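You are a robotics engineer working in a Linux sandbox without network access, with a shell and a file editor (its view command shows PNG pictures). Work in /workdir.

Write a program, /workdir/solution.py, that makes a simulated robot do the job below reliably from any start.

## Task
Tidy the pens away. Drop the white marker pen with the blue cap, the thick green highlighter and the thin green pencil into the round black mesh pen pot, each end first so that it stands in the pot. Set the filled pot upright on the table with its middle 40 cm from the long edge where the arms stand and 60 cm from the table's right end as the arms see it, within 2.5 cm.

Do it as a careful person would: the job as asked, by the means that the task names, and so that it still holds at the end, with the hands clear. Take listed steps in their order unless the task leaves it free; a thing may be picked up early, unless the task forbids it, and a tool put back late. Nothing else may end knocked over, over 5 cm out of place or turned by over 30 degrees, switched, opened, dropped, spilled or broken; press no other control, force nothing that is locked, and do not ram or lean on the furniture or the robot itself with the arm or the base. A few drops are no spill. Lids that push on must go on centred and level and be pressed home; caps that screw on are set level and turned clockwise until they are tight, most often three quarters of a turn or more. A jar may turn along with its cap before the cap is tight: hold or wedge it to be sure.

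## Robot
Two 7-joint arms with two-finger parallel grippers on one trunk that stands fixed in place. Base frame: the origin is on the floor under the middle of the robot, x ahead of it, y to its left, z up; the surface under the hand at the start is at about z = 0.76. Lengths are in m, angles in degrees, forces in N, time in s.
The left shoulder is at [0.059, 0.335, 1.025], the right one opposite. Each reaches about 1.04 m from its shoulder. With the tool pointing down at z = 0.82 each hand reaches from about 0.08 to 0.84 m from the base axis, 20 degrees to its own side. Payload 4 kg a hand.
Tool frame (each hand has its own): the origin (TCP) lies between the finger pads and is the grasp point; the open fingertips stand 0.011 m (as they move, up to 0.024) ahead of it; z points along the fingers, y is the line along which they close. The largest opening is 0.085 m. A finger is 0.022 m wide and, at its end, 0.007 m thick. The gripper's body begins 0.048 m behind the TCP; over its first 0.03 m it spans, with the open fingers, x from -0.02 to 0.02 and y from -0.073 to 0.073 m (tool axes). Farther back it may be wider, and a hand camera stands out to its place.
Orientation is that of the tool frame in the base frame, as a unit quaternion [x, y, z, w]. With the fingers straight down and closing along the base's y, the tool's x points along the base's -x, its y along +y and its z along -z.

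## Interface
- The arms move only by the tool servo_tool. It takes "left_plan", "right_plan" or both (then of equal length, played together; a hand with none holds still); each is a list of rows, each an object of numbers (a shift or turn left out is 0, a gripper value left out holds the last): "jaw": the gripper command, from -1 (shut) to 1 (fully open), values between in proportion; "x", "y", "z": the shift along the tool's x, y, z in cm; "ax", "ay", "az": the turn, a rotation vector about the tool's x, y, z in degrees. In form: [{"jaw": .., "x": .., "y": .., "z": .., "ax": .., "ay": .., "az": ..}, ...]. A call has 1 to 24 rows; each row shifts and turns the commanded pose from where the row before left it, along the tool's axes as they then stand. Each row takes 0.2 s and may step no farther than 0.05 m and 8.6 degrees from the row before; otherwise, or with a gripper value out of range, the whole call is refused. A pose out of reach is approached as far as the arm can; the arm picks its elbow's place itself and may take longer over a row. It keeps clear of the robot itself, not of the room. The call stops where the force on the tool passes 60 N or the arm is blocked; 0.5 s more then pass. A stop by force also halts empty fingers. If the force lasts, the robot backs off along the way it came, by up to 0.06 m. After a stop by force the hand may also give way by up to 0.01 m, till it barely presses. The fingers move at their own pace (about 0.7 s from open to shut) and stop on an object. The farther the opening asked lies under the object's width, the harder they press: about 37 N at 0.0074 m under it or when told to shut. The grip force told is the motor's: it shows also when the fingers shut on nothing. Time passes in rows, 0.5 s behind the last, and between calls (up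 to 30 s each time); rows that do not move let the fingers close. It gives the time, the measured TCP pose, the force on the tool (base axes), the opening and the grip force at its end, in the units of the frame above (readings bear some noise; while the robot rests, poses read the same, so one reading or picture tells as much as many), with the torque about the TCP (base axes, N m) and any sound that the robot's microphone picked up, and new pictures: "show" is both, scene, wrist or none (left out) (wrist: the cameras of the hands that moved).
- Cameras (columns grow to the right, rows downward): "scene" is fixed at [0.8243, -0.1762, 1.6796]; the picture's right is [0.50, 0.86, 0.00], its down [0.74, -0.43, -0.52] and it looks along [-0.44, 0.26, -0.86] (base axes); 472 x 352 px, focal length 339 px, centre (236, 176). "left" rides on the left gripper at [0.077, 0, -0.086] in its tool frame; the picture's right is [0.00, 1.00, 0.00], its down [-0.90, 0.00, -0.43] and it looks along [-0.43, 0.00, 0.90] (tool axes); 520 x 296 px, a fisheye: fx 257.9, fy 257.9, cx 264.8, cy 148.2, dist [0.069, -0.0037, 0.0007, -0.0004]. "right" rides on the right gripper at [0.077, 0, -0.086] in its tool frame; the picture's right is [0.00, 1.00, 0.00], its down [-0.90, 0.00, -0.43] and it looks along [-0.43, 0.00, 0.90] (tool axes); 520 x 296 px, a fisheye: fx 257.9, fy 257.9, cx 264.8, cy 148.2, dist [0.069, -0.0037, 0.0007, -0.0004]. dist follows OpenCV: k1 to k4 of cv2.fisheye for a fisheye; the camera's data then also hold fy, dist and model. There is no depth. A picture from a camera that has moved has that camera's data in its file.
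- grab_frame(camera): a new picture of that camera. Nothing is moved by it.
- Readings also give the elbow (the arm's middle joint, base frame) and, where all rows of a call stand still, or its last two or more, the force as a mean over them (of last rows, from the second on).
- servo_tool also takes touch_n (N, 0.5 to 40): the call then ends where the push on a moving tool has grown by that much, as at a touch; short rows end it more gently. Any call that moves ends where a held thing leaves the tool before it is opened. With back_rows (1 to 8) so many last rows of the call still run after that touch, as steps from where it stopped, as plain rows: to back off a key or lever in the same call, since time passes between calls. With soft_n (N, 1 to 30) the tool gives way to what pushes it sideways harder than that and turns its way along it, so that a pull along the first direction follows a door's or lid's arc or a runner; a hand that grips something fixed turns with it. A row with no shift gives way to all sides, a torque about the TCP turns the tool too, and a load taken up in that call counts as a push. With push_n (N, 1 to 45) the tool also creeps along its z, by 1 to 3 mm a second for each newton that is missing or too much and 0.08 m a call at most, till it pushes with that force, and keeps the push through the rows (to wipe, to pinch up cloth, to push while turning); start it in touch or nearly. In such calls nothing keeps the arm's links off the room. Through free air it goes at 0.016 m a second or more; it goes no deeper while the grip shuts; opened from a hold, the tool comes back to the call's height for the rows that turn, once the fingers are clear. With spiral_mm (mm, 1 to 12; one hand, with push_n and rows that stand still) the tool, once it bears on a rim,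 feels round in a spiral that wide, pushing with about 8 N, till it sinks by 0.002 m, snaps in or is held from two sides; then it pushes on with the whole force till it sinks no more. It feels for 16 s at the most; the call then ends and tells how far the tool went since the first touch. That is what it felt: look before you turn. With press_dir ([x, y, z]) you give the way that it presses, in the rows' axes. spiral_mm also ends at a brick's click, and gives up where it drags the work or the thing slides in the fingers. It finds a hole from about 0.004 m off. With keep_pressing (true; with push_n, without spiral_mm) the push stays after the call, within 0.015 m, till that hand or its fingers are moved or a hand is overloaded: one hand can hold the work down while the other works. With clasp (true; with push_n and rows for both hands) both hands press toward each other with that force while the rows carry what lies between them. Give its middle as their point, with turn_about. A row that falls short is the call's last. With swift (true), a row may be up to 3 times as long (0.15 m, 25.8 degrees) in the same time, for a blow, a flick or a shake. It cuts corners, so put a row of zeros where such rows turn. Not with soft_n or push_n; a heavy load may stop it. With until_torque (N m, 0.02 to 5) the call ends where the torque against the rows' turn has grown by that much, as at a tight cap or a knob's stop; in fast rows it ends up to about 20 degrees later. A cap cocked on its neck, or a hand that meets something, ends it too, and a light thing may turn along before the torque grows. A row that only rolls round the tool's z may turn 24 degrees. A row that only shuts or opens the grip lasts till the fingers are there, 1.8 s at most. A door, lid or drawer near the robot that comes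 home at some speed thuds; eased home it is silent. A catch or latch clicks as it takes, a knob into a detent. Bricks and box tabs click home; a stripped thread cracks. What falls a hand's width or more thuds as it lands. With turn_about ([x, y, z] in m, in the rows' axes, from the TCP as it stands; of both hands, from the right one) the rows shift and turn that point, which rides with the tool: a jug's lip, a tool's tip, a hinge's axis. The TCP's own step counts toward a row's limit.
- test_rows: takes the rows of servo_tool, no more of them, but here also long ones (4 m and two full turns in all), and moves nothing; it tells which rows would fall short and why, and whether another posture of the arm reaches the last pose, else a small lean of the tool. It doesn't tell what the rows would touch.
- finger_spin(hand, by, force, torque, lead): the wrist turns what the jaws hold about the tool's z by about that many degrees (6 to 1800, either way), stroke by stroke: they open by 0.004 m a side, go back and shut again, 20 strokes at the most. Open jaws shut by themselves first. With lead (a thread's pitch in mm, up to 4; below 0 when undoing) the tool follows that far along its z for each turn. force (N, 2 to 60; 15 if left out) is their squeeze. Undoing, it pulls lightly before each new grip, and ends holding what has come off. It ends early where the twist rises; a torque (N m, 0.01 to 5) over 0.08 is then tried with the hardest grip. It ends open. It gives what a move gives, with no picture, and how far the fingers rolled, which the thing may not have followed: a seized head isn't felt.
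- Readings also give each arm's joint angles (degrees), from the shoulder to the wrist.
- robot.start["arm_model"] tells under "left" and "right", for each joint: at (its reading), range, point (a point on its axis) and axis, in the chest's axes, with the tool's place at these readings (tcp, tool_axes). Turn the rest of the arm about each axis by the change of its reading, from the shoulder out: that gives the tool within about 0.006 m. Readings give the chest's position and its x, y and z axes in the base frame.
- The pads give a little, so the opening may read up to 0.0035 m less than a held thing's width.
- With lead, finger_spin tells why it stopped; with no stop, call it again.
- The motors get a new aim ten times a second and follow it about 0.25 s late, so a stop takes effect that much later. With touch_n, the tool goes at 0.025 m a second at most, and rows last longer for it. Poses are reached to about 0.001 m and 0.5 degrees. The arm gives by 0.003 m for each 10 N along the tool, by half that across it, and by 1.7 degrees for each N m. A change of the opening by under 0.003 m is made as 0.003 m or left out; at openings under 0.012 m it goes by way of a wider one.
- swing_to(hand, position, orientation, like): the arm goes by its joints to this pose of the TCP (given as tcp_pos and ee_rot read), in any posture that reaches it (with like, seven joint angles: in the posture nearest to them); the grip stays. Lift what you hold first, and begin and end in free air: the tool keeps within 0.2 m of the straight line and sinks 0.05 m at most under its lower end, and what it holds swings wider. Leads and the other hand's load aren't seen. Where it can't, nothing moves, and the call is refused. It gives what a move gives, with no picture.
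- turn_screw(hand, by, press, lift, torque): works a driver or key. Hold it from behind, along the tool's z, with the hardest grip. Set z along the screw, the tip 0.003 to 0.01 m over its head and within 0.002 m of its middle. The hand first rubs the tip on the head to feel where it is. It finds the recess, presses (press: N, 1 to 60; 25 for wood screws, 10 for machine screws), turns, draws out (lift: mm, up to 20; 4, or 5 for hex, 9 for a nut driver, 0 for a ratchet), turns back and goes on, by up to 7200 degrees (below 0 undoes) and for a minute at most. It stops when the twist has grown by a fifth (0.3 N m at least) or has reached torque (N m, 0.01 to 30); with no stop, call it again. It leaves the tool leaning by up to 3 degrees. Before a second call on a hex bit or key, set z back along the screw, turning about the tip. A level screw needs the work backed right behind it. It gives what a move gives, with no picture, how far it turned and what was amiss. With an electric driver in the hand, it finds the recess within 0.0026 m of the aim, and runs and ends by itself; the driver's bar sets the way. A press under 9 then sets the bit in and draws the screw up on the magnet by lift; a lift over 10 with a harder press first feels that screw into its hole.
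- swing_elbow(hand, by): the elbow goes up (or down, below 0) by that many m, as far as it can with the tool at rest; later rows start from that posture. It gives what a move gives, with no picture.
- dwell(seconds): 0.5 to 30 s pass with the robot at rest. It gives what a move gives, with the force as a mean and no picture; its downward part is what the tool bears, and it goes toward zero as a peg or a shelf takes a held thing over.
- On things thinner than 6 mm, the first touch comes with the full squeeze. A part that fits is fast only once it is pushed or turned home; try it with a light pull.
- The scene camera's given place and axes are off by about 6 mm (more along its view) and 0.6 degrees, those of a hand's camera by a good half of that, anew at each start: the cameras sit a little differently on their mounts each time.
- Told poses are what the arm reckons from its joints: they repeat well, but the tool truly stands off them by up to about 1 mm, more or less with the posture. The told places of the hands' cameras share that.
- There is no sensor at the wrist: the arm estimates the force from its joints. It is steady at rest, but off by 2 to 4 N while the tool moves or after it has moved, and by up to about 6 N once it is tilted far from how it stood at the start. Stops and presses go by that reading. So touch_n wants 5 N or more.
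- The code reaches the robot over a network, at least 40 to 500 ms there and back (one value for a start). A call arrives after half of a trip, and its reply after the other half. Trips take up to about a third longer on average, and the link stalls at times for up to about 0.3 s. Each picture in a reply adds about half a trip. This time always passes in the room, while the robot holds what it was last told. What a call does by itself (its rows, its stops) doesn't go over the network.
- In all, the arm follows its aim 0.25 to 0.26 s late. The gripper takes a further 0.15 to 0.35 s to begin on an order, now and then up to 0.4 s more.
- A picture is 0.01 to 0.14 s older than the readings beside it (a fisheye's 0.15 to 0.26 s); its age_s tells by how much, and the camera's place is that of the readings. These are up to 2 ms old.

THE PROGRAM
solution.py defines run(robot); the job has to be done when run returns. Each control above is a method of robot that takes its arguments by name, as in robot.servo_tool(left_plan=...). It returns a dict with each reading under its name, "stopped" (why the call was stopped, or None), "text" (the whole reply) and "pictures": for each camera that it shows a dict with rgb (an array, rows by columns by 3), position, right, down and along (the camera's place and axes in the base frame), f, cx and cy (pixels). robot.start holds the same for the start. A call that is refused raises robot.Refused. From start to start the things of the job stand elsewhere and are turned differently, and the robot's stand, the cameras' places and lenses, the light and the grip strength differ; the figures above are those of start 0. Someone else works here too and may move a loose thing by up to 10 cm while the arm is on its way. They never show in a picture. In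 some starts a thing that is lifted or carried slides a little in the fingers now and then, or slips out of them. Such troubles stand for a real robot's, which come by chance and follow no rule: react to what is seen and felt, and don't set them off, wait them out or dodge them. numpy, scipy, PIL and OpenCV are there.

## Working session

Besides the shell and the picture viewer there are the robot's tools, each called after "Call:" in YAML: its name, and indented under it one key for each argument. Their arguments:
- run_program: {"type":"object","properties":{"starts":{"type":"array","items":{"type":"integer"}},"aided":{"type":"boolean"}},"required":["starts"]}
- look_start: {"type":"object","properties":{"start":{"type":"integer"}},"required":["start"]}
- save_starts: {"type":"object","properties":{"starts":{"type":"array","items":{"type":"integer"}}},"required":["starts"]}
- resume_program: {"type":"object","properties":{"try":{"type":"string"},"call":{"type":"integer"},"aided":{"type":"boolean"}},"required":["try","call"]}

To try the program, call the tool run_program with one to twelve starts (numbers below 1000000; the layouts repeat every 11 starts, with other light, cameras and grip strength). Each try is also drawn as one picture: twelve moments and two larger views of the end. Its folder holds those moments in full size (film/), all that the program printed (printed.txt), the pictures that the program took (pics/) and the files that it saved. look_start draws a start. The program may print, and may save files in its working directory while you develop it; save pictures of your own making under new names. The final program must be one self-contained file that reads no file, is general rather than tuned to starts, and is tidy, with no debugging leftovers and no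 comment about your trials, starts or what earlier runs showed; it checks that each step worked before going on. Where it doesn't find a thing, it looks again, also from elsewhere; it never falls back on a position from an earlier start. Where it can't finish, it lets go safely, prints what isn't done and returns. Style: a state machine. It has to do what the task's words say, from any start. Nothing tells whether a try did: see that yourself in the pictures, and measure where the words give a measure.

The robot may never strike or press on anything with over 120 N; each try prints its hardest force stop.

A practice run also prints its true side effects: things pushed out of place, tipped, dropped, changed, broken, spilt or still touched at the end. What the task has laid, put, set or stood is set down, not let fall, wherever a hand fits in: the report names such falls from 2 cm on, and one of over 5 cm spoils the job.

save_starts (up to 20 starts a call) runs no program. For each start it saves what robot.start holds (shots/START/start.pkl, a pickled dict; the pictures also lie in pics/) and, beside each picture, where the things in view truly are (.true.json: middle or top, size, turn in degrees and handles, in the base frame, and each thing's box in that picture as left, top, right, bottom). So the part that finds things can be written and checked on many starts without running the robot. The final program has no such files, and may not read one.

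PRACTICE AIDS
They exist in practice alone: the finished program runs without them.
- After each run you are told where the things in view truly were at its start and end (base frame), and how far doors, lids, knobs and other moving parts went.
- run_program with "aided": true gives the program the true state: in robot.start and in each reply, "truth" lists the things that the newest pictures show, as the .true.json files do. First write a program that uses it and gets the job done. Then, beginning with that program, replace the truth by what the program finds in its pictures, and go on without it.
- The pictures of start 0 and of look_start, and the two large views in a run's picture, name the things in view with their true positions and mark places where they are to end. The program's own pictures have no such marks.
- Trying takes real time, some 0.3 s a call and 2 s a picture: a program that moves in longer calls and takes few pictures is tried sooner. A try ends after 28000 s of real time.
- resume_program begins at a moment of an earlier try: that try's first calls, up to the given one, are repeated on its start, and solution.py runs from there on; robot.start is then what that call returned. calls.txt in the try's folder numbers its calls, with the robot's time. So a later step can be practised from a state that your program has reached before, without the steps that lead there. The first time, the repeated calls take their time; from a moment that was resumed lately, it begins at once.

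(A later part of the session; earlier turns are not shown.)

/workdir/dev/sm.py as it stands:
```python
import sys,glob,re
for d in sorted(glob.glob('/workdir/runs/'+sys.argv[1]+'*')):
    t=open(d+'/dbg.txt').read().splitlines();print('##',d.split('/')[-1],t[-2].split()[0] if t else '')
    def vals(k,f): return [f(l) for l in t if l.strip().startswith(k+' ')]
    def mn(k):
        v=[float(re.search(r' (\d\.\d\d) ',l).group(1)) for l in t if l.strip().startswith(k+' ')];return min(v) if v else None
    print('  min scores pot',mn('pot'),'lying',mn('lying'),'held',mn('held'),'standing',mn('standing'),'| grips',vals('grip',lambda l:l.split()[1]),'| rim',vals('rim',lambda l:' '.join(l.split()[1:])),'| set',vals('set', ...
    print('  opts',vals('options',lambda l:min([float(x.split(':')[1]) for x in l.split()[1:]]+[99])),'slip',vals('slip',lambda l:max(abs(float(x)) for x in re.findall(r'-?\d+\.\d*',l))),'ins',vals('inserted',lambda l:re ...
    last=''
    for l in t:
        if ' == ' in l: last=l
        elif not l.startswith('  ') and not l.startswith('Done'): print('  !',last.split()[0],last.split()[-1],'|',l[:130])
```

Call:
run_program:
  starts: [6,7,8,9,10]
  aided: true

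```text
start 6: the program ran to its end; ended at 853 s after 392 calls; force stops 0; side effects: none; picture: runs/011_start6/film.png
truly, at the start (base frame, m): marker pen middle [0.372, 0.109, 0.769], turned 92.0 degrees; pen pot middle [0.512, -0.168, 0.809], turned -82.0 degrees; highlighter middle [0.66, 0.018, 0.768], turned 161.0 degrees; pencil middle [0.459, 0.329, 0.764], turned 34.0 degrees; craft table top [0.695, 0.2, 0.76], turned -90.0 degrees; eraser middle [0.37, -0.31, 0.766], turned -90.0 degrees; ink roller middle [0.617, -0.27, 0.767], turned -90.0 degrees; rubber roller middle [0.685, -0.27, 0.776], turned to 1.8 degrees (shut 0.0, open 360.0); craft heat tool middle [0.646, -0.385, 0.785], turned -90.0 degrees; heat tool switch middle [0.705, -0.386, 0.815], turned to -12.0 degrees (shut -12.0, open 12.0); white card with a blue corner middle [0.639, 0.176, 0.761], its own corners [[0.57, 0.231, 0.76], [0.569, 0.123, 0.76], [0.709, 0.122, 0.76], [0.709, 0.23, 0.76]], 100% lying open; blending tool for blue ink middle [0.653, 0.094, 0.773], turned -84.0 degrees
truly, at the end (base frame, m): marker pen middle [0.492, -0.154, 0.832], turned 80.0 degrees; pen pot middle [0.512, -0.168, 0.809], turned -82.0 degrees; highlighter middle [0.494, -0.181, 0.825], turned 95.0 degrees; pencil middle [0.495, -0.141, 0.849], turned 173.0 degrees; craft table top [0.695, 0.2, 0.76], turned -90.0 degrees; embosser lever middle [0.617, -0.59, 0.875], turned to -0.0 degrees (shut 0.0, open 33.0); eraser middle [0.37, -0.31, 0.766], turned -90.0 degrees; craft heat tool middle [0.646, -0.385, 0.785], turned -90.0 degrees; embosser die middle [0.66, -0.59, 0.783], slid to -0.0 (shut 0.0, open 0.008); seal embosser middle [0.637, -0.59, 0.803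], turned -90.0 degrees; heat tool switch middle [0.705, -0.386, 0.815], turned to -12.0 degrees (shut -12.0, open 12.0); ink roller middle [0.617, -0.27, 0.767], turned -90.0 degrees
truly, parts that move: rubber roller turns from 0 (shut) to 360 (open) degrees: 1.8 at the start, 1.8 to 1.8 on the way, 1.8 at the end; heat tool switch turns from -12 (shut) to 12 (open) degrees: -12 at the start, -12 to -12 on the way, -12 at the end; embosser lever turns from 0 (shut) to 33 (open) degrees: -0 at the start, -0 to -0 on the way, -0 at the end; embosser die slides from 0 (shut) to 8 (open) mm: -0 at the start, -0 to -0 on the way, -0 at the end
grasp_pen: right hand: stopped in row 4 (right hand): the held thing left the tool; the commanded pose is now 
grasp_pot: the pot is not in sight
grasp_pot: the pot is not in sight
grasp_pot: the pot is not in sight
grasp_pot: the pot is not in sight
grasp_pot: the pot is not in sight
Not done: the pot is not on its spot.

start 7: the program ran to its end; ended at 456 s after 202 calls; force stops 0; side effects: none; picture: runs/011_start7/film.png
truly, at the start (base frame, m): marker pen middle [0.306, -0.1, 0.769], turned -68.0 degrees; pen pot middle [0.439, -0.052, 0.809], turned -19.0 degrees; highlighter middle [0.566, -0.084, 0.768], turned -41.0 degrees; pencil middle [0.288, 0.126, 0.764], turned 165.0 degrees; craft table top [0.645, 0.15, 0.76], turned -90.0 degrees; white card with a blue corner middle [0.589, 0.127, 0.761], its own corners [[0.52, 0.181, 0.76], [0.519, 0.073, 0.76], [0.659, 0.072, 0.76], [0.659, 0.18, 0.76]], 100% lying open; blue ink pad middle [0.595, 0.258, 0.768], turned -59.0 degrees; blending tool for blue ink middle [0.603, 0.044, 0.773], turned -84.0 degrees; blue foam pad middle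 [0.642, 0.049, 0.779], turned -84.0 degrees; eraser middle [0.32, -0.36, 0.766], turned -90.0 degrees; ink roller middle [0.567, -0.32, 0.767], turned -90.0 degrees; rubber roller middle [0.635, -0.32, 0.776], turned to 1.8 degrees (shut 0.0, open 360.0); blue ink pad lid middle [0.684, 0.301, 0.767], turned -64.0 degrees
truly, at the end (base frame, m): marker pen middle [0.623, -0.128, 0.831], turned 124.0 degrees; pen pot middle [0.618, -0.151, 0.809], turned -20.0 degrees; highlighter middle [0.643, -0.152, 0.825], turned 89.0 degrees; pencil middle [0.603, -0.147, 0.835], turned -26.0 degrees; craft table top [0.645, 0.15, 0.76], turned -90.0 degrees; embosser lever middle [0.568, -0.64, 0.875], turned to -0.0 degrees (shut 0.0, open 33.0); eraser middle [0.32, -0.36, 0.766], turned -90.0 degrees; craft heat tool middle [0.596, -0.435, 0.785], turned -90.0 degrees; heat tool switch middle [0.655, -0.436, 0.815], turned to -12.0 degrees (shut -12.0, open 12.0); ink roller middle [0.567, -0.32, 0.767], turned -90.0 degrees; embosser die middle [0.61, -0.64, 0.783], slid to -0.0 (shut 0.0, open 0.008); seal embosser middle [0.587, -0.64, 0.803], turned -90.0 degrees; rubber roller middle [0.635, -0.32, 0.776], turned to 1.8 degrees (shut 0.0, open 360.0)
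truly, parts that move: rubber roller turns from 0 (shut) to 360 (open) degrees: 1.8 at the start, 1.8 to 1.8 on the way, 1.8 at the end; embosser lever turns from 0 (shut) to 33 (open) degrees: -0 at the start, -0 to -0 on the way, -0 at the end; heat tool switch turns from -12 (shut) to 12 (open) degrees: -12 at the start, -12 to -12 on the way, -12 at the end; embosser die slides from 0 (shut) to 8 (open) mm: -0 at the start, -0 to -0 on the way, -0 at the end
grasp_pen: the fingers missed the pencil
Done: the three pens stand in the pot, and the pot is on its spot.

start 8: the program ran to its end; ended at 860 s after 390 calls; force stops 0; side effects: none; picture: runs/011_start8/film.png
truly, at the start (base frame, m): marker pen middle [0.316, 0.074, 0.769], turned 82.0 degrees; pen pot middle [0.464, -0.145, 0.809], turned -169.0 degrees; highlighter middle [0.55, 0.067, 0.768], turned -97.0 degrees; pencil middle [0.528, -0.043, 0.764], turned 5.0 degrees; craft table top [0.695, 0.15, 0.76], turned -90.0 degrees; eraser middle [0.37, -0.36, 0.766], turned -90.0 degrees; ink roller middle [0.617, -0.32, 0.767], turned -90.0 degrees; craft heat tool middle [0.646, -0.435, 0.785], turned -90.0 degrees; rubber roller middle [0.684, -0.32, 0.776], turned to 1.8 degrees (shut 0.0, open 360.0); heat tool switch middle [0.705, -0.436, 0.815], turned to -12.0 degrees (shut -12.0, open 12.0); white card with a blue corner middle [0.639, 0.126, 0.761], its own corners [[0.57, 0.181, 0.76], [0.569, 0.073, 0.76], [0.709, 0.072, 0.76], [0.709, 0.18, 0.76]], 100% lying open; embosser lever middle [0.617, -0.64, 0.875], turned to -0.0 degrees (shut 0.0, open 33.0); blending tool for blue ink middle [0.653, 0.044, 0.773], turned -84.0 degrees; blue ink pad middle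 [0.645, 0.258, 0.768], turned -59.0 degrees; blue foam pad middle [0.692, 0.049, 0.779], turned -84.0 degrees
truly, at the end (base frame, m): marker pen middle [0.669, -0.16, 0.827], turned 146.0 degrees; pen pot middle [0.671, -0.147, 0.809], turned -166.0 degrees; highlighter middle [0.681, -0.149, 0.82], turned 64.0 degrees; pencil middle [0.654, -0.159, 0.838], turned -107.0 degrees; craft table top [0.695, 0.15, 0.76], turned -90.0 degrees; embosser lever middle [0.617, -0.64, 0.875], turned to -0.0 degrees (shut 0.0, open 33.0); eraser middle [0.37, -0.36, 0.766], turned -90.0 degrees; blank white card middle [0.625, 0.475, 0.761], its own corners [[0.553, 0.525, 0.76], [0.558, 0.417, 0.76], [0.698, 0.425, 0.76], [0.692, 0.532, 0.76]], 100% lying open; craft heat tool middle [0.646, -0.435, 0.785], turned -90.0 degrees; heat tool switch middle [0.705, -0.436, 0.815], turned to -12.0 degrees (shut -12.0, open 12.0); ink roller middle [0.617, -0.32, 0.767], turned -90.0 degrees; cream card middle [0.62, 0.615, 0.761], its own corners [[0.552, 0.671, 0.76], [0.548, 0.563, 0.76], [0.688, 0.558, 0.76], [0.692, 0.666, 0.76]], 100% lying open; embosser die middle [0.66, -0.64, 0.783], slid to -0.0 (shut 0.0, open 0.008); seal embosser middle [0.637, -0.64, 0.803], turned -90.0 degrees
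truly, parts that move: rubber roller turns from 0 (shut) to 360 (open) degrees: 1.8 at the start, 1.8 to 1.8 on the way, 1.8 at the end; heat tool switch turns from -12 (shut) to 12 (open) degrees: -12 at the start, -12 to -12 on the way, -12 at the end; embosser lever turns from 0 (shut) to 33 (open) degrees: -0 at the start, -0 to -0 on the way, -0 at the end; embosser die slides from 0 (shut) to 8 (open) mm: -0 at the start, -0 to -0 on the way, -0 at the end
grasp_pen: left hand: stopped in row 12 (left hand): the held thing left the tool; the commanded pose is now t
grasp_pen: right hand: stopped in row 6 (right hand): the held thing left the tool; the commanded pose is now 
grasp_pen: right hand: stopped in row 4 (right hand): the held thing left the tool; the commanded pose is now 
carry_pen: left hand: stopped in row 5 (left hand): the held thing left the tool; the commanded pose is now th
grasp_pen: left hand: stopped in row 7 (left hand): the held thing left the tool; the commanded pose is now th

start 9: the program ran to its end; ended at 374 s after 149 calls; force stops 0; side effects: none; picture: runs/011_start9/film.png
truly, at the start (base frame, m): marker pen middle [0.581, 0.07, 0.769], turned 169.0 degrees; pen pot middle [0.38, -0.043, 0.809], turned -106.0 degrees; highlighter middle [0.657, -0.061, 0.768], turned -112.0 degrees; pencil middle [0.417, 0.238, 0.764], turned 32.0 degrees; craft table top [0.695, 0.25, 0.76], turned -90.0 degrees; eraser middle [0.37, -0.26, 0.766], turned -90.0 degrees; ink roller middle [0.617, -0.22, 0.767], turned -90.0 degrees; white card with a blue corner middle [0.639, 0.227, 0.761], its own corners [[0.57, 0.281, 0.76], [0.569, 0.173, 0.76], [0.709, 0.172, 0.76], [0.709, 0.28, 0.76]], 100% lying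 open; blending tool for blue ink middle [0.653, 0.144, 0.773], turned -84.0 degrees
truly, at the end (base frame, m): marker pen middle [0.66, -0.053, 0.826], turned -121.0 degrees; pen pot middle [0.668, -0.051, 0.809], turned -105.0 degrees; highlighter middle [0.69, -0.047, 0.825], turned 128.0 degrees; pencil middle [0.667, -0.073, 0.838], turned -54.0 degrees; craft table top [0.695, 0.25, 0.76], turned -90.0 degrees; embosser lever middle [0.618, -0.54, 0.875], turned to -0.0 degrees (shut 0.0, open 33.0); eraser middle [0.37, -0.26, 0.766], turned -90.0 degrees; embosser die middle [0.66, -0.54, 0.783], slid to -0.0 (shut 0.0, open 0.008); seal embosser middle [0.637, -0.54, 0.803], turned -90.0 degrees; blank white card middle [0.625, 0.575, 0.761], its own corners [[0.552, 0.625, 0.76], [0.558, 0.517, 0.76], [0.698, 0.525, 0.76], [0.692, 0.633, 0.76]], 100% lying open; blue ink pad middle [0.645, 0.358, 0.768], turned -59.0 degrees; craft heat tool middle [0.646, -0.335, 0.785], turned -90.0 degrees; heat tool switch middle [0.705, -0.336, 0.815], turned to -12.0 degrees (shut -12.0, open 12.0)
truly, parts that move: embosser lever turns from 0 (shut) to 33 (open) degrees: -0 at the start, -0 to -0 on the way, -0 at the end; embosser die slides from 0 (shut) to 8 (open) mm: -0 at the start, -0 to -0 on the way, -0 at the end; heat tool switch turns from -12 (shut) to 12 (open) degrees: -12 at the start, -12 to -12 on the way, -12 at the end; rubber roller turns from 0 (shut) to 360 (open) degrees: 1.8 at the start, 1.8 to 1.8 on the way, 1.8 at the end
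Done: the three pens stand in the pot, and the pot is on its spot.

start 10: the program ran to its end; ended at 322 s after 155 calls; force stops 0; side effects: none; picture: runs/011_start10/film.png
truly, at the start (base frame, m): marker pen middle [0.292, 0.218, 0.769], turned -110.0 degrees; pen pot middle [0.378, -0.084, 0.809], turned -174.0 degrees; highlighter middle [0.407, -0.216, 0.768], turned 102.0 degrees; pencil middle [0.551, 0.008, 0.764], turned 169.0 degrees; craft table top [0.645, 0.2, 0.76], turned -90.0 degrees; ink roller middle [0.567, -0.27, 0.767], turned -90.0 degrees; rubber roller middle [0.635, -0.27, 0.776], turned to 1.8 degrees (shut 0.0, open 360.0); heat tool switch middle [0.655, -0.386, 0.815], turned to -12.0 degrees (shut -12.0, open 12.0); craft heat tool middle [0.596, -0.385, 0.785], turned -90.0 degrees; white card with a blue corner middle [0.589, 0.176, 0.761], its own corners [[0.52, 0.231, 0.76], [0.519, 0.123, 0.76], [0.659, 0.122, 0.76], [0.659, 0.23, 0.76]], 100% lying open; blending tool for blue ink middle [0.603, 0.094, 0.773], turned -84.0 degrees; eraser middle [0.32, -0.31, 0.766], turned -90.0 degrees; blue foam pad middle [0.642, 0.099, 0.779], turned -84.0 degrees; blue ink pad middle [0.595, 0.308, 0.768], turned -59.0 degrees; embosser lever middle [0.567, -0.59, 0.875], turned to -0.0 degrees (shut 0.0, open 33.0); flower stamp middle [0.805, -0.27, 0.772], turned -80.0 degrees
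truly, at the end (base frame, m): marker pen middle [0.606, -0.113, 0.831], turned -145.0 degrees; pen pot middle [0.62, -0.098, 0.809], turned -178.0 degrees; highlighter middle [0.627, -0.108, 0.825], turned -72.0 degrees; pencil middle [0.636, -0.095, 0.836], turned 5.0 degrees; craft table top [0.645, 0.2, 0.76], turned -90.0 degrees; embosser lever middle [0.567, -0.59, 0.875], turned to -0.0 degrees (shut 0.0, open 33.0); eraser middle [0.32, -0.31, 0.766], turned -90.0 degrees; blank white card middle [0.575, 0.525, 0.761], its own corners [[0.503, 0.575, 0.76], [0.508, 0.467, 0.76], [0.648, 0.475, 0.76], [0.642, 0.582, 0.76]], 100% lying open; craft heat tool middle [0.596, -0.385, 0.785], turned -90.0 degrees; embosser die middle [0.61, -0.59, 0.783], slid to -0.0 (shut 0.0, open 0.008); seal embosser middle [0.587, -0.59, 0.803], turned -90.0 degrees; heat tool switch middle [0.655, -0.386, 0.815], turned to -12.0 degrees (shut -12.0, open 12.0); ink roller middle [0.567, -0.27, 0.767], turned -90.0 degrees; blue ink pad middle [0.595, 0.308, 0.768], turned -59.0 degrees
truly, parts that move: rubber roller turns from 0 (shut) to 360 (open) degrees: 1.8 at the start, 1.8 to 1.8 on the way, 1.8 at the end; heat tool switch turns from -12 (shut) to 12 (open) degrees: -12 at the start, -12 to -12 on the way, -12 at the end; embosser lever turns from 0 (shut) to 33 (open) degrees: -0 at the start, -0 to -0 on the way, -0 at the end; embosser die slides from 0 (shut) to 8 (open) mm: -0 at the start, -0 to -0 on the way, -0 at the end
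Done: the three pens stand in the pot, and the pot is on its spot.
```

```bash
cd /workdir/dev; python sm.py 011
```

```text
## 011_start10 308
  min scores pot 0.58 lying 0.72 held 0.72 standing 0.49 | grips ['0.0168', '0.0155', '0.0076', '0.0071'] | rim ['right 128 2.57 1.14 3.1'] | set ['0.1']
  opts [2.5, 4.9, 4.6] slip [1.7, 1.0, 1.9] ins ['0.5', '-0.1', '-0.4'] down ['-0.7', '0.5', '-0.5']
## 011_start6 833
  min scores pot 0.34 lying 0.78 held 0.71 standing 0.44 | grips ['0.0167', '0.0167', '0.0167', '0.0075'] | rim ['right 20 2.74 0.79 4.3', 'right 20 3.12 0.79 4.68', 'right 20 2.61 0.79 4.17', 'right 20 3.03 0.79 4.59', 'right 20 2.76 0.79 4.32'] | set []
  opts [2.1, 4.1, 4.2, 4.5] slip [1.5, 5.7, 1.8] ins ['-0.7', '0.2', '0.7'] down ['-0.3', '0.4', '-0.3', '-0.5']
  ! 128 highlighter | grasp_pen: right hand: stopped in row 4 (right hand): the held thing left the tool; the commanded pose is now the measured one
  ! 390 grasp_pot | grasp_pot: the pot is not in sight
  ! 483 grasp_pot | grasp_pot: the pot is not in sight
  ! 576 grasp_pot | grasp_pot: the pot is not in sight
  ! 667 grasp_pot | grasp_pot: the pot is not in sight
  ! 762 grasp_pot | grasp_pot: the pot is not in sight
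  ! 833 give_up | Not done: the pot is not on its spot.
## 011_start7 435
  min scores pot 0.49 lying 0.71 held 0.57 standing 0.53 | grips ['0.02', '0.0168', '0.0', '0.0075', '0.0064'] | rim ['right 562 1.04 1.04 1.92'] | set ['-0.2']
  opts [2.2, 7.5, 3.9, 4.0] slip [1.7, 3.3, 4.2] ins ['0.4', '0.2', '0.7'] down ['0.5', '1.', '0.7', '-0.8']
  ! 218 pencil | grasp_pen: the fingers missed the pencil
## 011_start8 standing
  min scores pot 0.63 lying 0.75 held 0.72 standing 0.41 | grips ['0.0168', '0.0168', '0.0168', '0.0168', '0.0168', '0.0073', '0.0073', '0.0066', '0.0056'] | rim ['right 214 4.43 0.79 5.6'] | set ['0.0']
  opts [2.7, 2.7, 3.8, 3.8, 3.8, 7.1, 7.1, 6.9] slip [2.2, 1.2, 4.5] ins ['-1.5', '-1.4', '-0.6'] down ['0.6', '0.1', '-0.6', '-0.1', '0.', '0.3', '-0.4', '-0.3']
  ! 63 marker | grasp_pen: left hand: stopped in row 12 (left hand): the held thing left the tool; the commanded pose is now the measured one
  ! 221 highlighter | grasp_pen: right hand: stopped in row 6 (right hand): the held thing left the tool; the commanded pose is now the measured one
  ! 324 highlighter | grasp_pen: right hand: stopped in row 4 (right hand): the held thing left the tool; the commanded pose is now the measured one
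  ! 514 pencil | carry_pen: left hand: stopped in row 5 (left hand): the held thing left the tool; the commanded pose is now the measured one
  ! 610 pencil | grasp_pen: left hand: stopped in row 7 (left hand): the held thing left the tool; the commanded pose is now the measured one
## 011_start9 353
  min scores pot 0.45 lying 0.9 held 0.56 standing 0.52 | grips ['0.02', '0.0168', '0.0075', '0.0048'] | rim ['right 432 2.52 2.52 3.66'] | set ['0.0']
  opts [2.1, 3.8, 4.6] slip [0.1, 1.1, 3.1] ins ['-0.3', '-1.5', '-1.6'] down ['0.1', '0.1', '-0.6']
```

```bash
cd /workdir/dev && wc -l p*.py && cat p1_kin.py p2_view.py
```

```text
  276 p1_kin.py
  140 p2_view.py
  277 p3_find.py
  307 p4_plan.py
  376 p5_job.py
 1376 total
"""Drop three pens into the pen pot, then set the pot on its spot on the table.

Everything is found with the two hand cameras. One hand works while the other watches the pot.
Lengths are in metres and angles in radians, unless a name or a comment says otherwise.
"""
from collections import Counter
from dataclasses import dataclass

import cv2
import numpy as np
from scipy.spatial.transform import Rotation

TABLE_Z = 0.76
GOAL_FROM_EDGE, GOAL_FROM_END = 0.40, 0.60
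POT_RADIUS, POT_INNER, POT_HEIGHT, POT_FLOOR = 0.040, 0.037, 0.098, 0.005
MAX_OPENING = 0.085
FINGERTIP, HALF_PAD = 0.024, 0.011
CAMERA_AT, CAMERA_PITCH = np.array([0.077, 0.0, -0.086]), np.radians(25.5)
HANDS = ("right", "left")
OTHER = {"right": "left", "left": "right"}
SIDE = {"right": -1.0, "left": 1.0}
UP = np.array([0.0, 0.0, 1.0])
FINGERS_DOWN = np.diag([-1.0, 1.0, -1.0])


# ---------------------------------------------------------------- geometry

def norm(v):
    return np.sqrt((np.asarray(v) ** 2).sum(-1))


def unit(v):
    return np.asarray(v, float) / (norm(v)[..., None] + 1e-12)


def level(azimuth):
    """Horizontal unit vectors."""
    return np.stack([np.cos(azimuth), np.sin(azimuth), np.zeros_like(azimuth)], -1)


def at_height(xy, z):
    xy = np.asarray(xy, float)[..., :2]
    return np.concatenate([xy, np.broadcast_to(z, xy.shape[:-1])[..., None]], -1)


def turn(rotvec):
    """Rotation matrices of rotation vectors."""
    rotvec = np.array(rotvec, float)
    return Rotation.from_rotvec(rotvec.reshape(-1, 3)).as_matrix().reshape(rotvec.shape[:-1] + (3, 3))


def apply(matrix, v):
    return (matrix @ np.asarray(v, float)[..., None])[..., 0]


def transposed(matrix):
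    return np.swapaxes(matrix, -1, -2)


def wrapped(angle):
    return (angle + np.pi) % (2 * np.pi) - np.pi


def combinations(*values):
    """Every combination of the values, as one flat array for each argument."""
    return [grid.ravel() for grid in np.meshgrid(*values, indexing="ij")]


def segment_distance(points, a, b):
    share = np.clip(((points - a) * (b - a)).sum(-1) / ((b - a) ** 2).sum(-1), 0, 1)
    return norm(points - a - share[..., None] * (b - a))


# A pose is [x, y, z, tilt about x, tilt about y, yaw]. Blending two poses keeps the fingers pointing
# downward, and the yaw can be wound either way round the dead zone of the last joint.

def axes_of(pose):
    return turn(pose[..., 3:] * [1, 1, 0]) @ turn(pose[..., 3:] * [0, 0, 1]) @ FINGERS_DOWN


def make_pose(position, axes):
    fingers = axes[..., 2]
    hinge = np.cross(-UP, fingers)
    tilt = unit(hinge) * np.arctan2(norm(hinge), -fingers[..., 2])[..., None]
    rest = turn(-tilt) @ axes @ FINGERS_DOWN
    yaw = np.arctan2(rest[..., 1, 0], rest[..., 0, 0])
    return np.concatenate([position, tilt[..., :2], yaw[..., None]], -1)


def facing(yaw, pitch):
    """Tool axes with the camera facing along yaw and the fingers swung toward it by pitch."""
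    yaw, pitch = np.asarray(yaw, float), np.asarray(pitch, float)
    return turn(yaw[..., None] * UP) @ turn(pitch[..., None] * [0, -1, 0]) @ FINGERS_DOWN


def shifted(pose, shift):
    moved = np.array(pose)
    moved[..., :3] += shift
    return moved


def camera_pose(position, yaw, look):
    """The pose that puts the hand camera at position, looking ahead of straight down by look."""
    axes = facing(yaw, look - CAMERA_PITCH)
    return make_pose(position - apply(axes, CAMERA_AT), axes)


# ---------------------------------------------------------------- the robot's shape and joints

FINGER_BALLS = 10


def hand_balls(opening):
    """The hand as balls [x, y, z, radius] in the tool frame; the pads come first."""
    half = opening / 2
    drop = 0.013 * (opening / MAX_OPENING) ** 2.5
    pad = [(x, half + 0.006, z - drop, 0.007) for x in (-0.005, 0.005) for z in (0.018, 0.005)]
    pad.append((0, half + 0.007, -0.009 - drop, 0.012))
    links = [(x, y, z - drop, 0.012) for x in (-0.005, 0.005) for y, z in ((half + 0.020, -0.025), (0.55 * half + 0.037, -0.046))]
    links += [(0, 0.5 * half + 0.013, -0.045 - drop, 0.019), (0, 0.2 * half + 0.049, -0.066, 0.018),
              (0, 0.014, -0.068, 0.024), (0, 0.020, -0.092, 0.028), (0.062, 0.028, -0.152, 0.026)]
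    paired = [(x, side * y, z, r) for x, y, z, r in pad + links for side in (-1, 1)]
    single = [(-0.042, 0, -0.100, 0.029), (0.082, 0, -0.097, 0.023), (0, 0, -0.125, 0.042), (0, 0, -0.165, 0.043),
              (0, 0, -0.210, 0.045), (0, 0, -0.260, 0.048), (0, 0, -0.310, 0.052)]
    return np.array(paired + single)


def place_balls(balls, position, axes):
    """Centres in the base frame of balls that ride on the tool."""
    return position[..., None, :] + balls[:, :3] @ transposed(axes)


class Arm:
    """Kinematics of one arm, for many postures at once."""

    LINK_RADIUS = 0.055

    def __init__(self, model, chest, chest_axes):
        self.points = np.array(model["point"]) @ chest_axes + chest
        self.axes = unit(model["axis"]) @ chest_axes
        self.tcp = np.array(model["tcp"]) @ chest_axes + chest
        self.tool = Rotation.from_matrix((np.array(model["tool_axes"]) @ chest_axes).T).as_matrix()
        self.reading = np.radians(model["at"])
        self.limits = np.radians(model["range"])
        self.limits[3, 0] = np.radians(10)  # short of the stretched elbow
        self.cross = np.array([np.cross(np.eye(3), axis) for axis in self.axes])

    def forward(self, joints):
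        """Tool position and axes, and each joint's point and axis."""
        rot, shift = np.eye(3), np.zeros(joints.shape[:-1] + (3,))
        points, axes = [], []
        for j in range(7):
            angle = (joints[..., j] - self.reading[j])[..., None, None]
            points.append(rot @ self.points[j] + shift)
            rot = rot @ (np.eye(3) + np.sin(angle) * self.cross[j]
                         + (1 - np.cos(angle)) * (self.cross[j] @ self.cross[j]))
            axes.append(rot @ self.axes[j])
            shift = points[-1] - rot @ self.points[j]
        return rot @ self.tcp + shift, rot @ self.tool, np.stack(points, -2), np.stack(axes, -2)

    def track(self, joints, paths):
        """Joint angles along paths of poses, moving least as the arm does, and each path's worst miss."""
        wanted = axes_of(paths)
        joints = np.broadcast_to(joints, (len(paths), 7))
        course, worst = [], np.zeros(len(paths))
        for step in range(paths.shape[1]):
            for _ in range(3):
                tcp, tool, points, axes = self.forward(joints)
                twist = 0.5 * np.cross(transposed(tool), transposed(wanted[:, step])).sum(1)
                error = np.hstack([paths[:, step, :3] - tcp, 0.3 * twist])
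                jacobian = np.concatenate([np.cross(axes, tcp[:, None] - points), 0.3 * axes], -1)
                gram = transposed(jacobian) @ jacobian + 2e-4 * np.eye(6)
                change = (jacobian @ np.linalg.solve(gram, error[..., None]))[..., 0]
                joints = joints + np.clip(change, -0.3, 0.3)
            worst = np.maximum(worst, norm(error))
            course.append(joints)
        return np.stack(course, 1), worst

    def slack(self, joints):
        """How far the nearest joint is from its end."""
        return np.minimum(joints - self.limits[:, 0], self.limits[:, 1] - joints).min(-1)

    def link_centres(self, joints):
        """Ball centres along the upper arm and the forearm."""
        points = self.forward(joints)[2]
        shoulder, elbow, wrist = points[..., 1, :], points[..., 3, :], points[..., 5, :]
        upper = [shoulder + share * (elbow - shoulder) for share in (0.25, 0.5, 0.75, 1.0)]
        return np.stack(upper + [elbow + share * (wrist - elbow) for share in (0.25, 0.5, 0.75)], -2)


class Halted(Exception):
    """A move was stopped or fell short, or no move could be planned."""


class Body:
    """The robot: its latest readings, and moves along planned ways."""

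    def __init__(self, robot):
        self.robot = robot
        self.now = dict(robot.start)
        chest, axes = np.array(self.now["chest position"]), np.array(self.now["chest axes"])
        self.arms = {hand: Arm(self.now["arm_model"][hand], chest, axes) for hand in HANDS}

    def pose(self, hand):
        axes = Rotation.from_quat(self.now[f"{hand}_ee_rot"]).as_matrix()
        return make_pose(np.array(self.now[f"{hand}_tcp_pos"]), axes)

    def joints(self, hand):
        return np.radians(self.now[f"{hand}_joint angles"])

    def opening(self, hand):
        return self.now[f"{hand}_grip_width"]

    def balls(self, hand):
        """Centres and radii of the whole arm as it stands."""
        pose, balls = self.pose(hand), hand_balls(self.opening(hand))
        links = self.arms[hand].link_centres(self.joints(hand))
        return (np.vstack([place_balls(balls, pose[:3], axes_of(pose)), links]),
                np.concatenate([balls[:, 3], np.full(len(links), Arm.LINK_RADIUS)]))

    def send(self, hand, rows, **options):
        """Plays the rows; returns why they were stopped, or None."""
        for first in range(0, len(rows), 24):
            reply = self.robot.servo_tool(**{f"{hand}_plan": rows[first:first + 24]}, **options)
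            self.now.update(reply)
            if reply["stopped"]:
                return reply["stopped"]
        return None

    def rows(self, hand, waypoints, step):
        """Rows from the present pose through the waypoints, none longer than step."""
        poses = [self.pose(hand)]
        for waypoint in np.atleast_2d(waypoints):
            change = waypoint - poses[-1]
            angle = norm(change[3:5]) + abs(change[5])
            count = int(max(norm(change[:3]) / step, angle / min(0.14, 8 * step))) + 1
            poses += list(poses[-1] + change * np.arange(1, count + 1)[:, None] / count)
        poses = np.array(poses)
        back = transposed(axes_of(poses[:-1]))
        shifts = 100 * apply(back, np.diff(poses[:, :3], axis=0))
        turns = Rotation.from_matrix(back @ axes_of(poses[1:])).as_rotvec(degrees=True)
        return [dict(zip(("x", "y", "z", "ax", "ay", "az"), map(float, row))) for row in np.hstack([shifts, turns])]

    def follow(self, hand, waypoints, step=0.04):
        """Moves through waypoints whose yaw is wound as planned."""
        waypoints = np.array(np.atleast_2d(waypoints))
        stopped = self.send(hand, self.rows(hand, waypoints, step) + [{}])
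        miss = self.pose(hand) - waypoints[-1]
        if stopped or norm(miss[:3]) > 0.008 or norm(miss[3:5]) + abs(wrapped(miss[5])) > 0.06:
            raise Halted(f"{hand} hand: {stopped or 'the move fell short'}")

    def near(self, hand, pose):
        """The pose with its yaw wound nearest to the hand's."""
        yaw = self.pose(hand)[5]
        return np.append(pose[:5], yaw + wrapped(pose[5] - yaw))

    def move(self, hand, pose, step=0.04):
        self.follow(hand, self.near(hand, pose), step)

    def feel_to(self, hand, pose, step, touches=2):
        """Moves slowly toward the pose till so many touches; friction in the joints can feign a single one."""
        for _ in range(touches):
            if not self.send(hand, self.rows(hand, self.near(hand, pose), step), touch_n=6.0):
                break

    def swing(self, hand, joints):
        position, axes = self.arms[hand].forward(joints)[:2]
        reply = self.robot.swing_to(hand=hand, position=position.tolist(), like=np.degrees(joints).tolist(),
                                    orientation=Rotation.from_matrix(axes).as_quat().tolist())
        self.now.update(reply)
        if reply["stopped"]:
            raise Halted(f"{hand} hand: {reply['stopped']}")

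    def grip(self, hand, opening):
        jaw = float(np.clip(2 * opening / MAX_OPENING - 1, -1, 1))
        self.send(hand, [{"jaw": jaw}, {}])


# ---------------------------------------------------------------- pictures

WOOD = np.array([0.382, 0.300, 0.245], np.float32)
WHITE, GREEN, BLUE = range(3)  # channels of the "paint" map


def ramp(values, low, high):
    return np.clip((values - low) / (high - low), 0, 1)


def table_grid(x_range, y_range, step, z=TABLE_Z):
    x, y = np.meshgrid(np.arange(*x_range, step), np.arange(*y_range, step), indexing="ij")
    return np.stack([x, y, np.full_like(x, z)], -1)


class View:
    """A hand camera's picture, balanced on the table's wood, with the robot masked out."""

    def __init__(self, picture, hand, robot_balls, mount):
        self.hand = hand
        self.told_place = np.array(picture["position"], float)
        self.told_axes = unit([picture["right"], picture["down"], picture["along"]]).T
        self.focal = np.array([picture["f"], picture["fy"]])
        self.centre = np.array([picture["cx"], picture["cy"]])
        self.lens = np.append(np.array(picture["dist"])[::-1], 1.0)
        self.set_mount(mount)
        raw = np.asarray(picture["rgb"], np.float32)
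        self.shape = raw.shape[:2]
        self.maps = {"raw": raw}
        colours = self.sample("raw", table_grid((0.3, 0.8), (-0.5, 0.6), 0.01).reshape(-1, 3))
        brown = colours[(colours[:, 0] > 1.1 * colours[:, 1]) & (colours[:, 1] > 1.05 * colours[:, 2])
                        & (colours[:, 0] > 40)]
        wood = np.median(brown, axis=0) if len(brown) > 30 else 255 * WOOD
        rgb = cv2.GaussianBlur(raw * (WOOD / wood), (0, 0), 0.6)
        rgb[self.covered(*robot_balls)] = np.nan
        red, green, blue = np.moveaxis(rgb, -1, 0)
        tone = np.log((rgb + 0.02) / (WOOD + 0.02))
        light = tone.mean(-1)
        paint = np.stack([ramp(rgb.min(-1), 0.33, 0.60),
                          ramp((green - np.maximum(red, 1.1 * blue) - 0.01) / (green + 0.1), -0.09, 0.21),
                          ramp((blue - np.maximum(red, green)) / (blue + 0.1), 0.05, 0.30)], -1)
        painted = cv2.dilate((paint.max(-1) > 0.4).astype(np.uint8), np.ones((3, 3))) > 0
        self.maps = {
            "tone": tone,
            "light": light,
            "paint": paint,
            "warm": np.where(painted, np.nan, (red - blue) / (WOOD[0] - WOOD[2])),
            "wood": (1 - ramp(norm(tone - light[..., None]), 0.16, 0.24)) * (1 - ramp(np.abs(light), 0.35, 0.55)),
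        }

    def set_mount(self, mount):
        """Corrects the told camera by a shift and a turn in its own axes."""
        self.place = self.told_place + self.told_axes @ mount[:3]
        self.axes = self.told_axes @ turn(mount[3:])

    def pixels(self, points):
        local = (points - self.place) @ self.axes
        off_axis = np.hypot(local[..., 0], local[..., 1]) + 1e-9
        angle = np.arctan2(off_axis, local[..., 2])
        scale = angle * np.polyval(self.lens, np.minimum(angle, 1.6) ** 2) / off_axis
        return self.centre + self.focal * local[..., :2] * scale[..., None]

    def covered(self, centres, radii):
        """The pixels that these balls cover."""
        covered = np.zeros(self.shape, np.uint8)
        angles = np.linspace(0, 2 * np.pi, 16, endpoint=False)[:, None]
        for centre, radius in zip(centres, radii):
            ray, reach = unit(centre - self.place), norm(centre - self.place)
            if ray @ self.axes[:, 2] > 0.3 and reach > 1.5 * radius:
                side = unit(np.cross(ray, self.axes[:, 1]))
                outline = centre + (1.05 * radius + 0.003) * (np.cos(angles) * side + np.sin(angles) * np.cross(ray, side))
                cv2.fillPoly(covered, [self.pixels(outline).round().astype(np.int32)], 1)
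        return covered > 0

    def sample(self, name, points, behind=None):
        """A map's values at the points; NaN where they are out of sight or behind the given balls."""
        image = self.maps[name]
        if behind is not None:
            image = image.copy()
            image[self.covered(*behind)] = np.nan
        pixels = self.pixels(points).astype(np.float32).reshape(-1, 2)
        count = len(pixels)
        pixels = np.resize(pixels, (count // 1024 + 1, 1024, 2))
        values = cv2.remap(image, pixels, None, cv2.INTER_LINEAR, borderValue=(np.nan,) * 4)
        return values.reshape((-1,) + image.shape[2:])[:count].reshape(points.shape[:-1] + image.shape[2:])

    def on_table(self, points, mount):
        """Where the rays to the given table points would meet the table with another mount."""
        rays = (points - self.place) @ self.axes @ (self.told_axes @ turn(mount[3:])).T
        place = self.told_place + self.told_axes @ mount[:3]
        return place + rays * (TABLE_Z - place[2]) / rays[..., 2:]


def blur_within(image, mask, sigma):
    weight = mask.astype(np.float32)
    total = cv2.GaussianBlur(np.where(mask, image, 0).astype(np.float32), (0, 0), sigma)
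    return total / (cv2.GaussianBlur(weight, (0, 0), sigma) + 1e-6)


def calibrate_mounts(views):
    """Each hand camera's mount error, found by laying the views' wood grain over one another."""
    step = 0.002
    grid = table_grid((0.29, 0.85), (-0.55, 0.55), step)
    spread = np.tile([0.003] * 3 + [0.006] * 3, 2)
    mounts = np.zeros((2, 6))
    for sigma in (4.0, 4.0, 3.0, 2.0, 2.0, 1.3, 1.3, 1.3):
        grains, masks, flows = [], [], []
        for view in views:
            index = HANDS.index(view.hand)
            view.set_mount(mounts[index])
            wood = (view.sample("wood", grid) > 0.5) & (norm(grid - view.place) < 0.6)
            mask = cv2.erode(wood.astype(np.uint8), np.ones((9, 9))) > 0
            light = view.sample("light", grid)
            grains.append(blur_within(light, mask, sigma) - blur_within(light, mask, 3 * sigma))
            masks.append(cv2.erode(mask.astype(np.uint8), np.ones((int(4 * sigma) | 1,) * 2)) > 0)
            coarse = grid[::2, ::2]
            flow = np.zeros(coarse.shape[:2] + (2, 12))
            for k, nudge in enumerate(1e-4 * np.eye(6)):
                flow[..., 6 * index + k] = (view.on_table(coarse, mounts[index] + nudge) - coarse)[..., :2] / 1e-4
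            flows.append(flow)
        normal = np.diag(spread ** -2.0)
        pull = -normal @ mounts.ravel()
        for a in range(len(views)):
            for b in range(a):
                both = (masks[a] & masks[b])[::2, ::2]
                if both.sum() < 200:
                    continue
                slope = np.stack(np.gradient((grains[a] + grains[b]) / 2, step), -1)[::2, ::2][both]
                rows = np.einsum("ni,nij->nj", slope, flows[a][both] - flows[b][both])
                differ = (grains[a] - grains[b])[::2, ::2][both]
                noise = 1.5 * np.median(np.abs(differ)) + 1e-4
                weight = 0.02 / (noise ** 2 + (differ / 2) ** 2)
                normal += rows.T @ (weight[:, None] * rows)
                pull += rows.T @ (weight * differ)
        mounts += np.linalg.solve(normal, pull).reshape(2, 6)
    for view in views:
        view.set_mount(mounts[HANDS.index(view.hand)])
    return dict(zip(HANDS, mounts))
```

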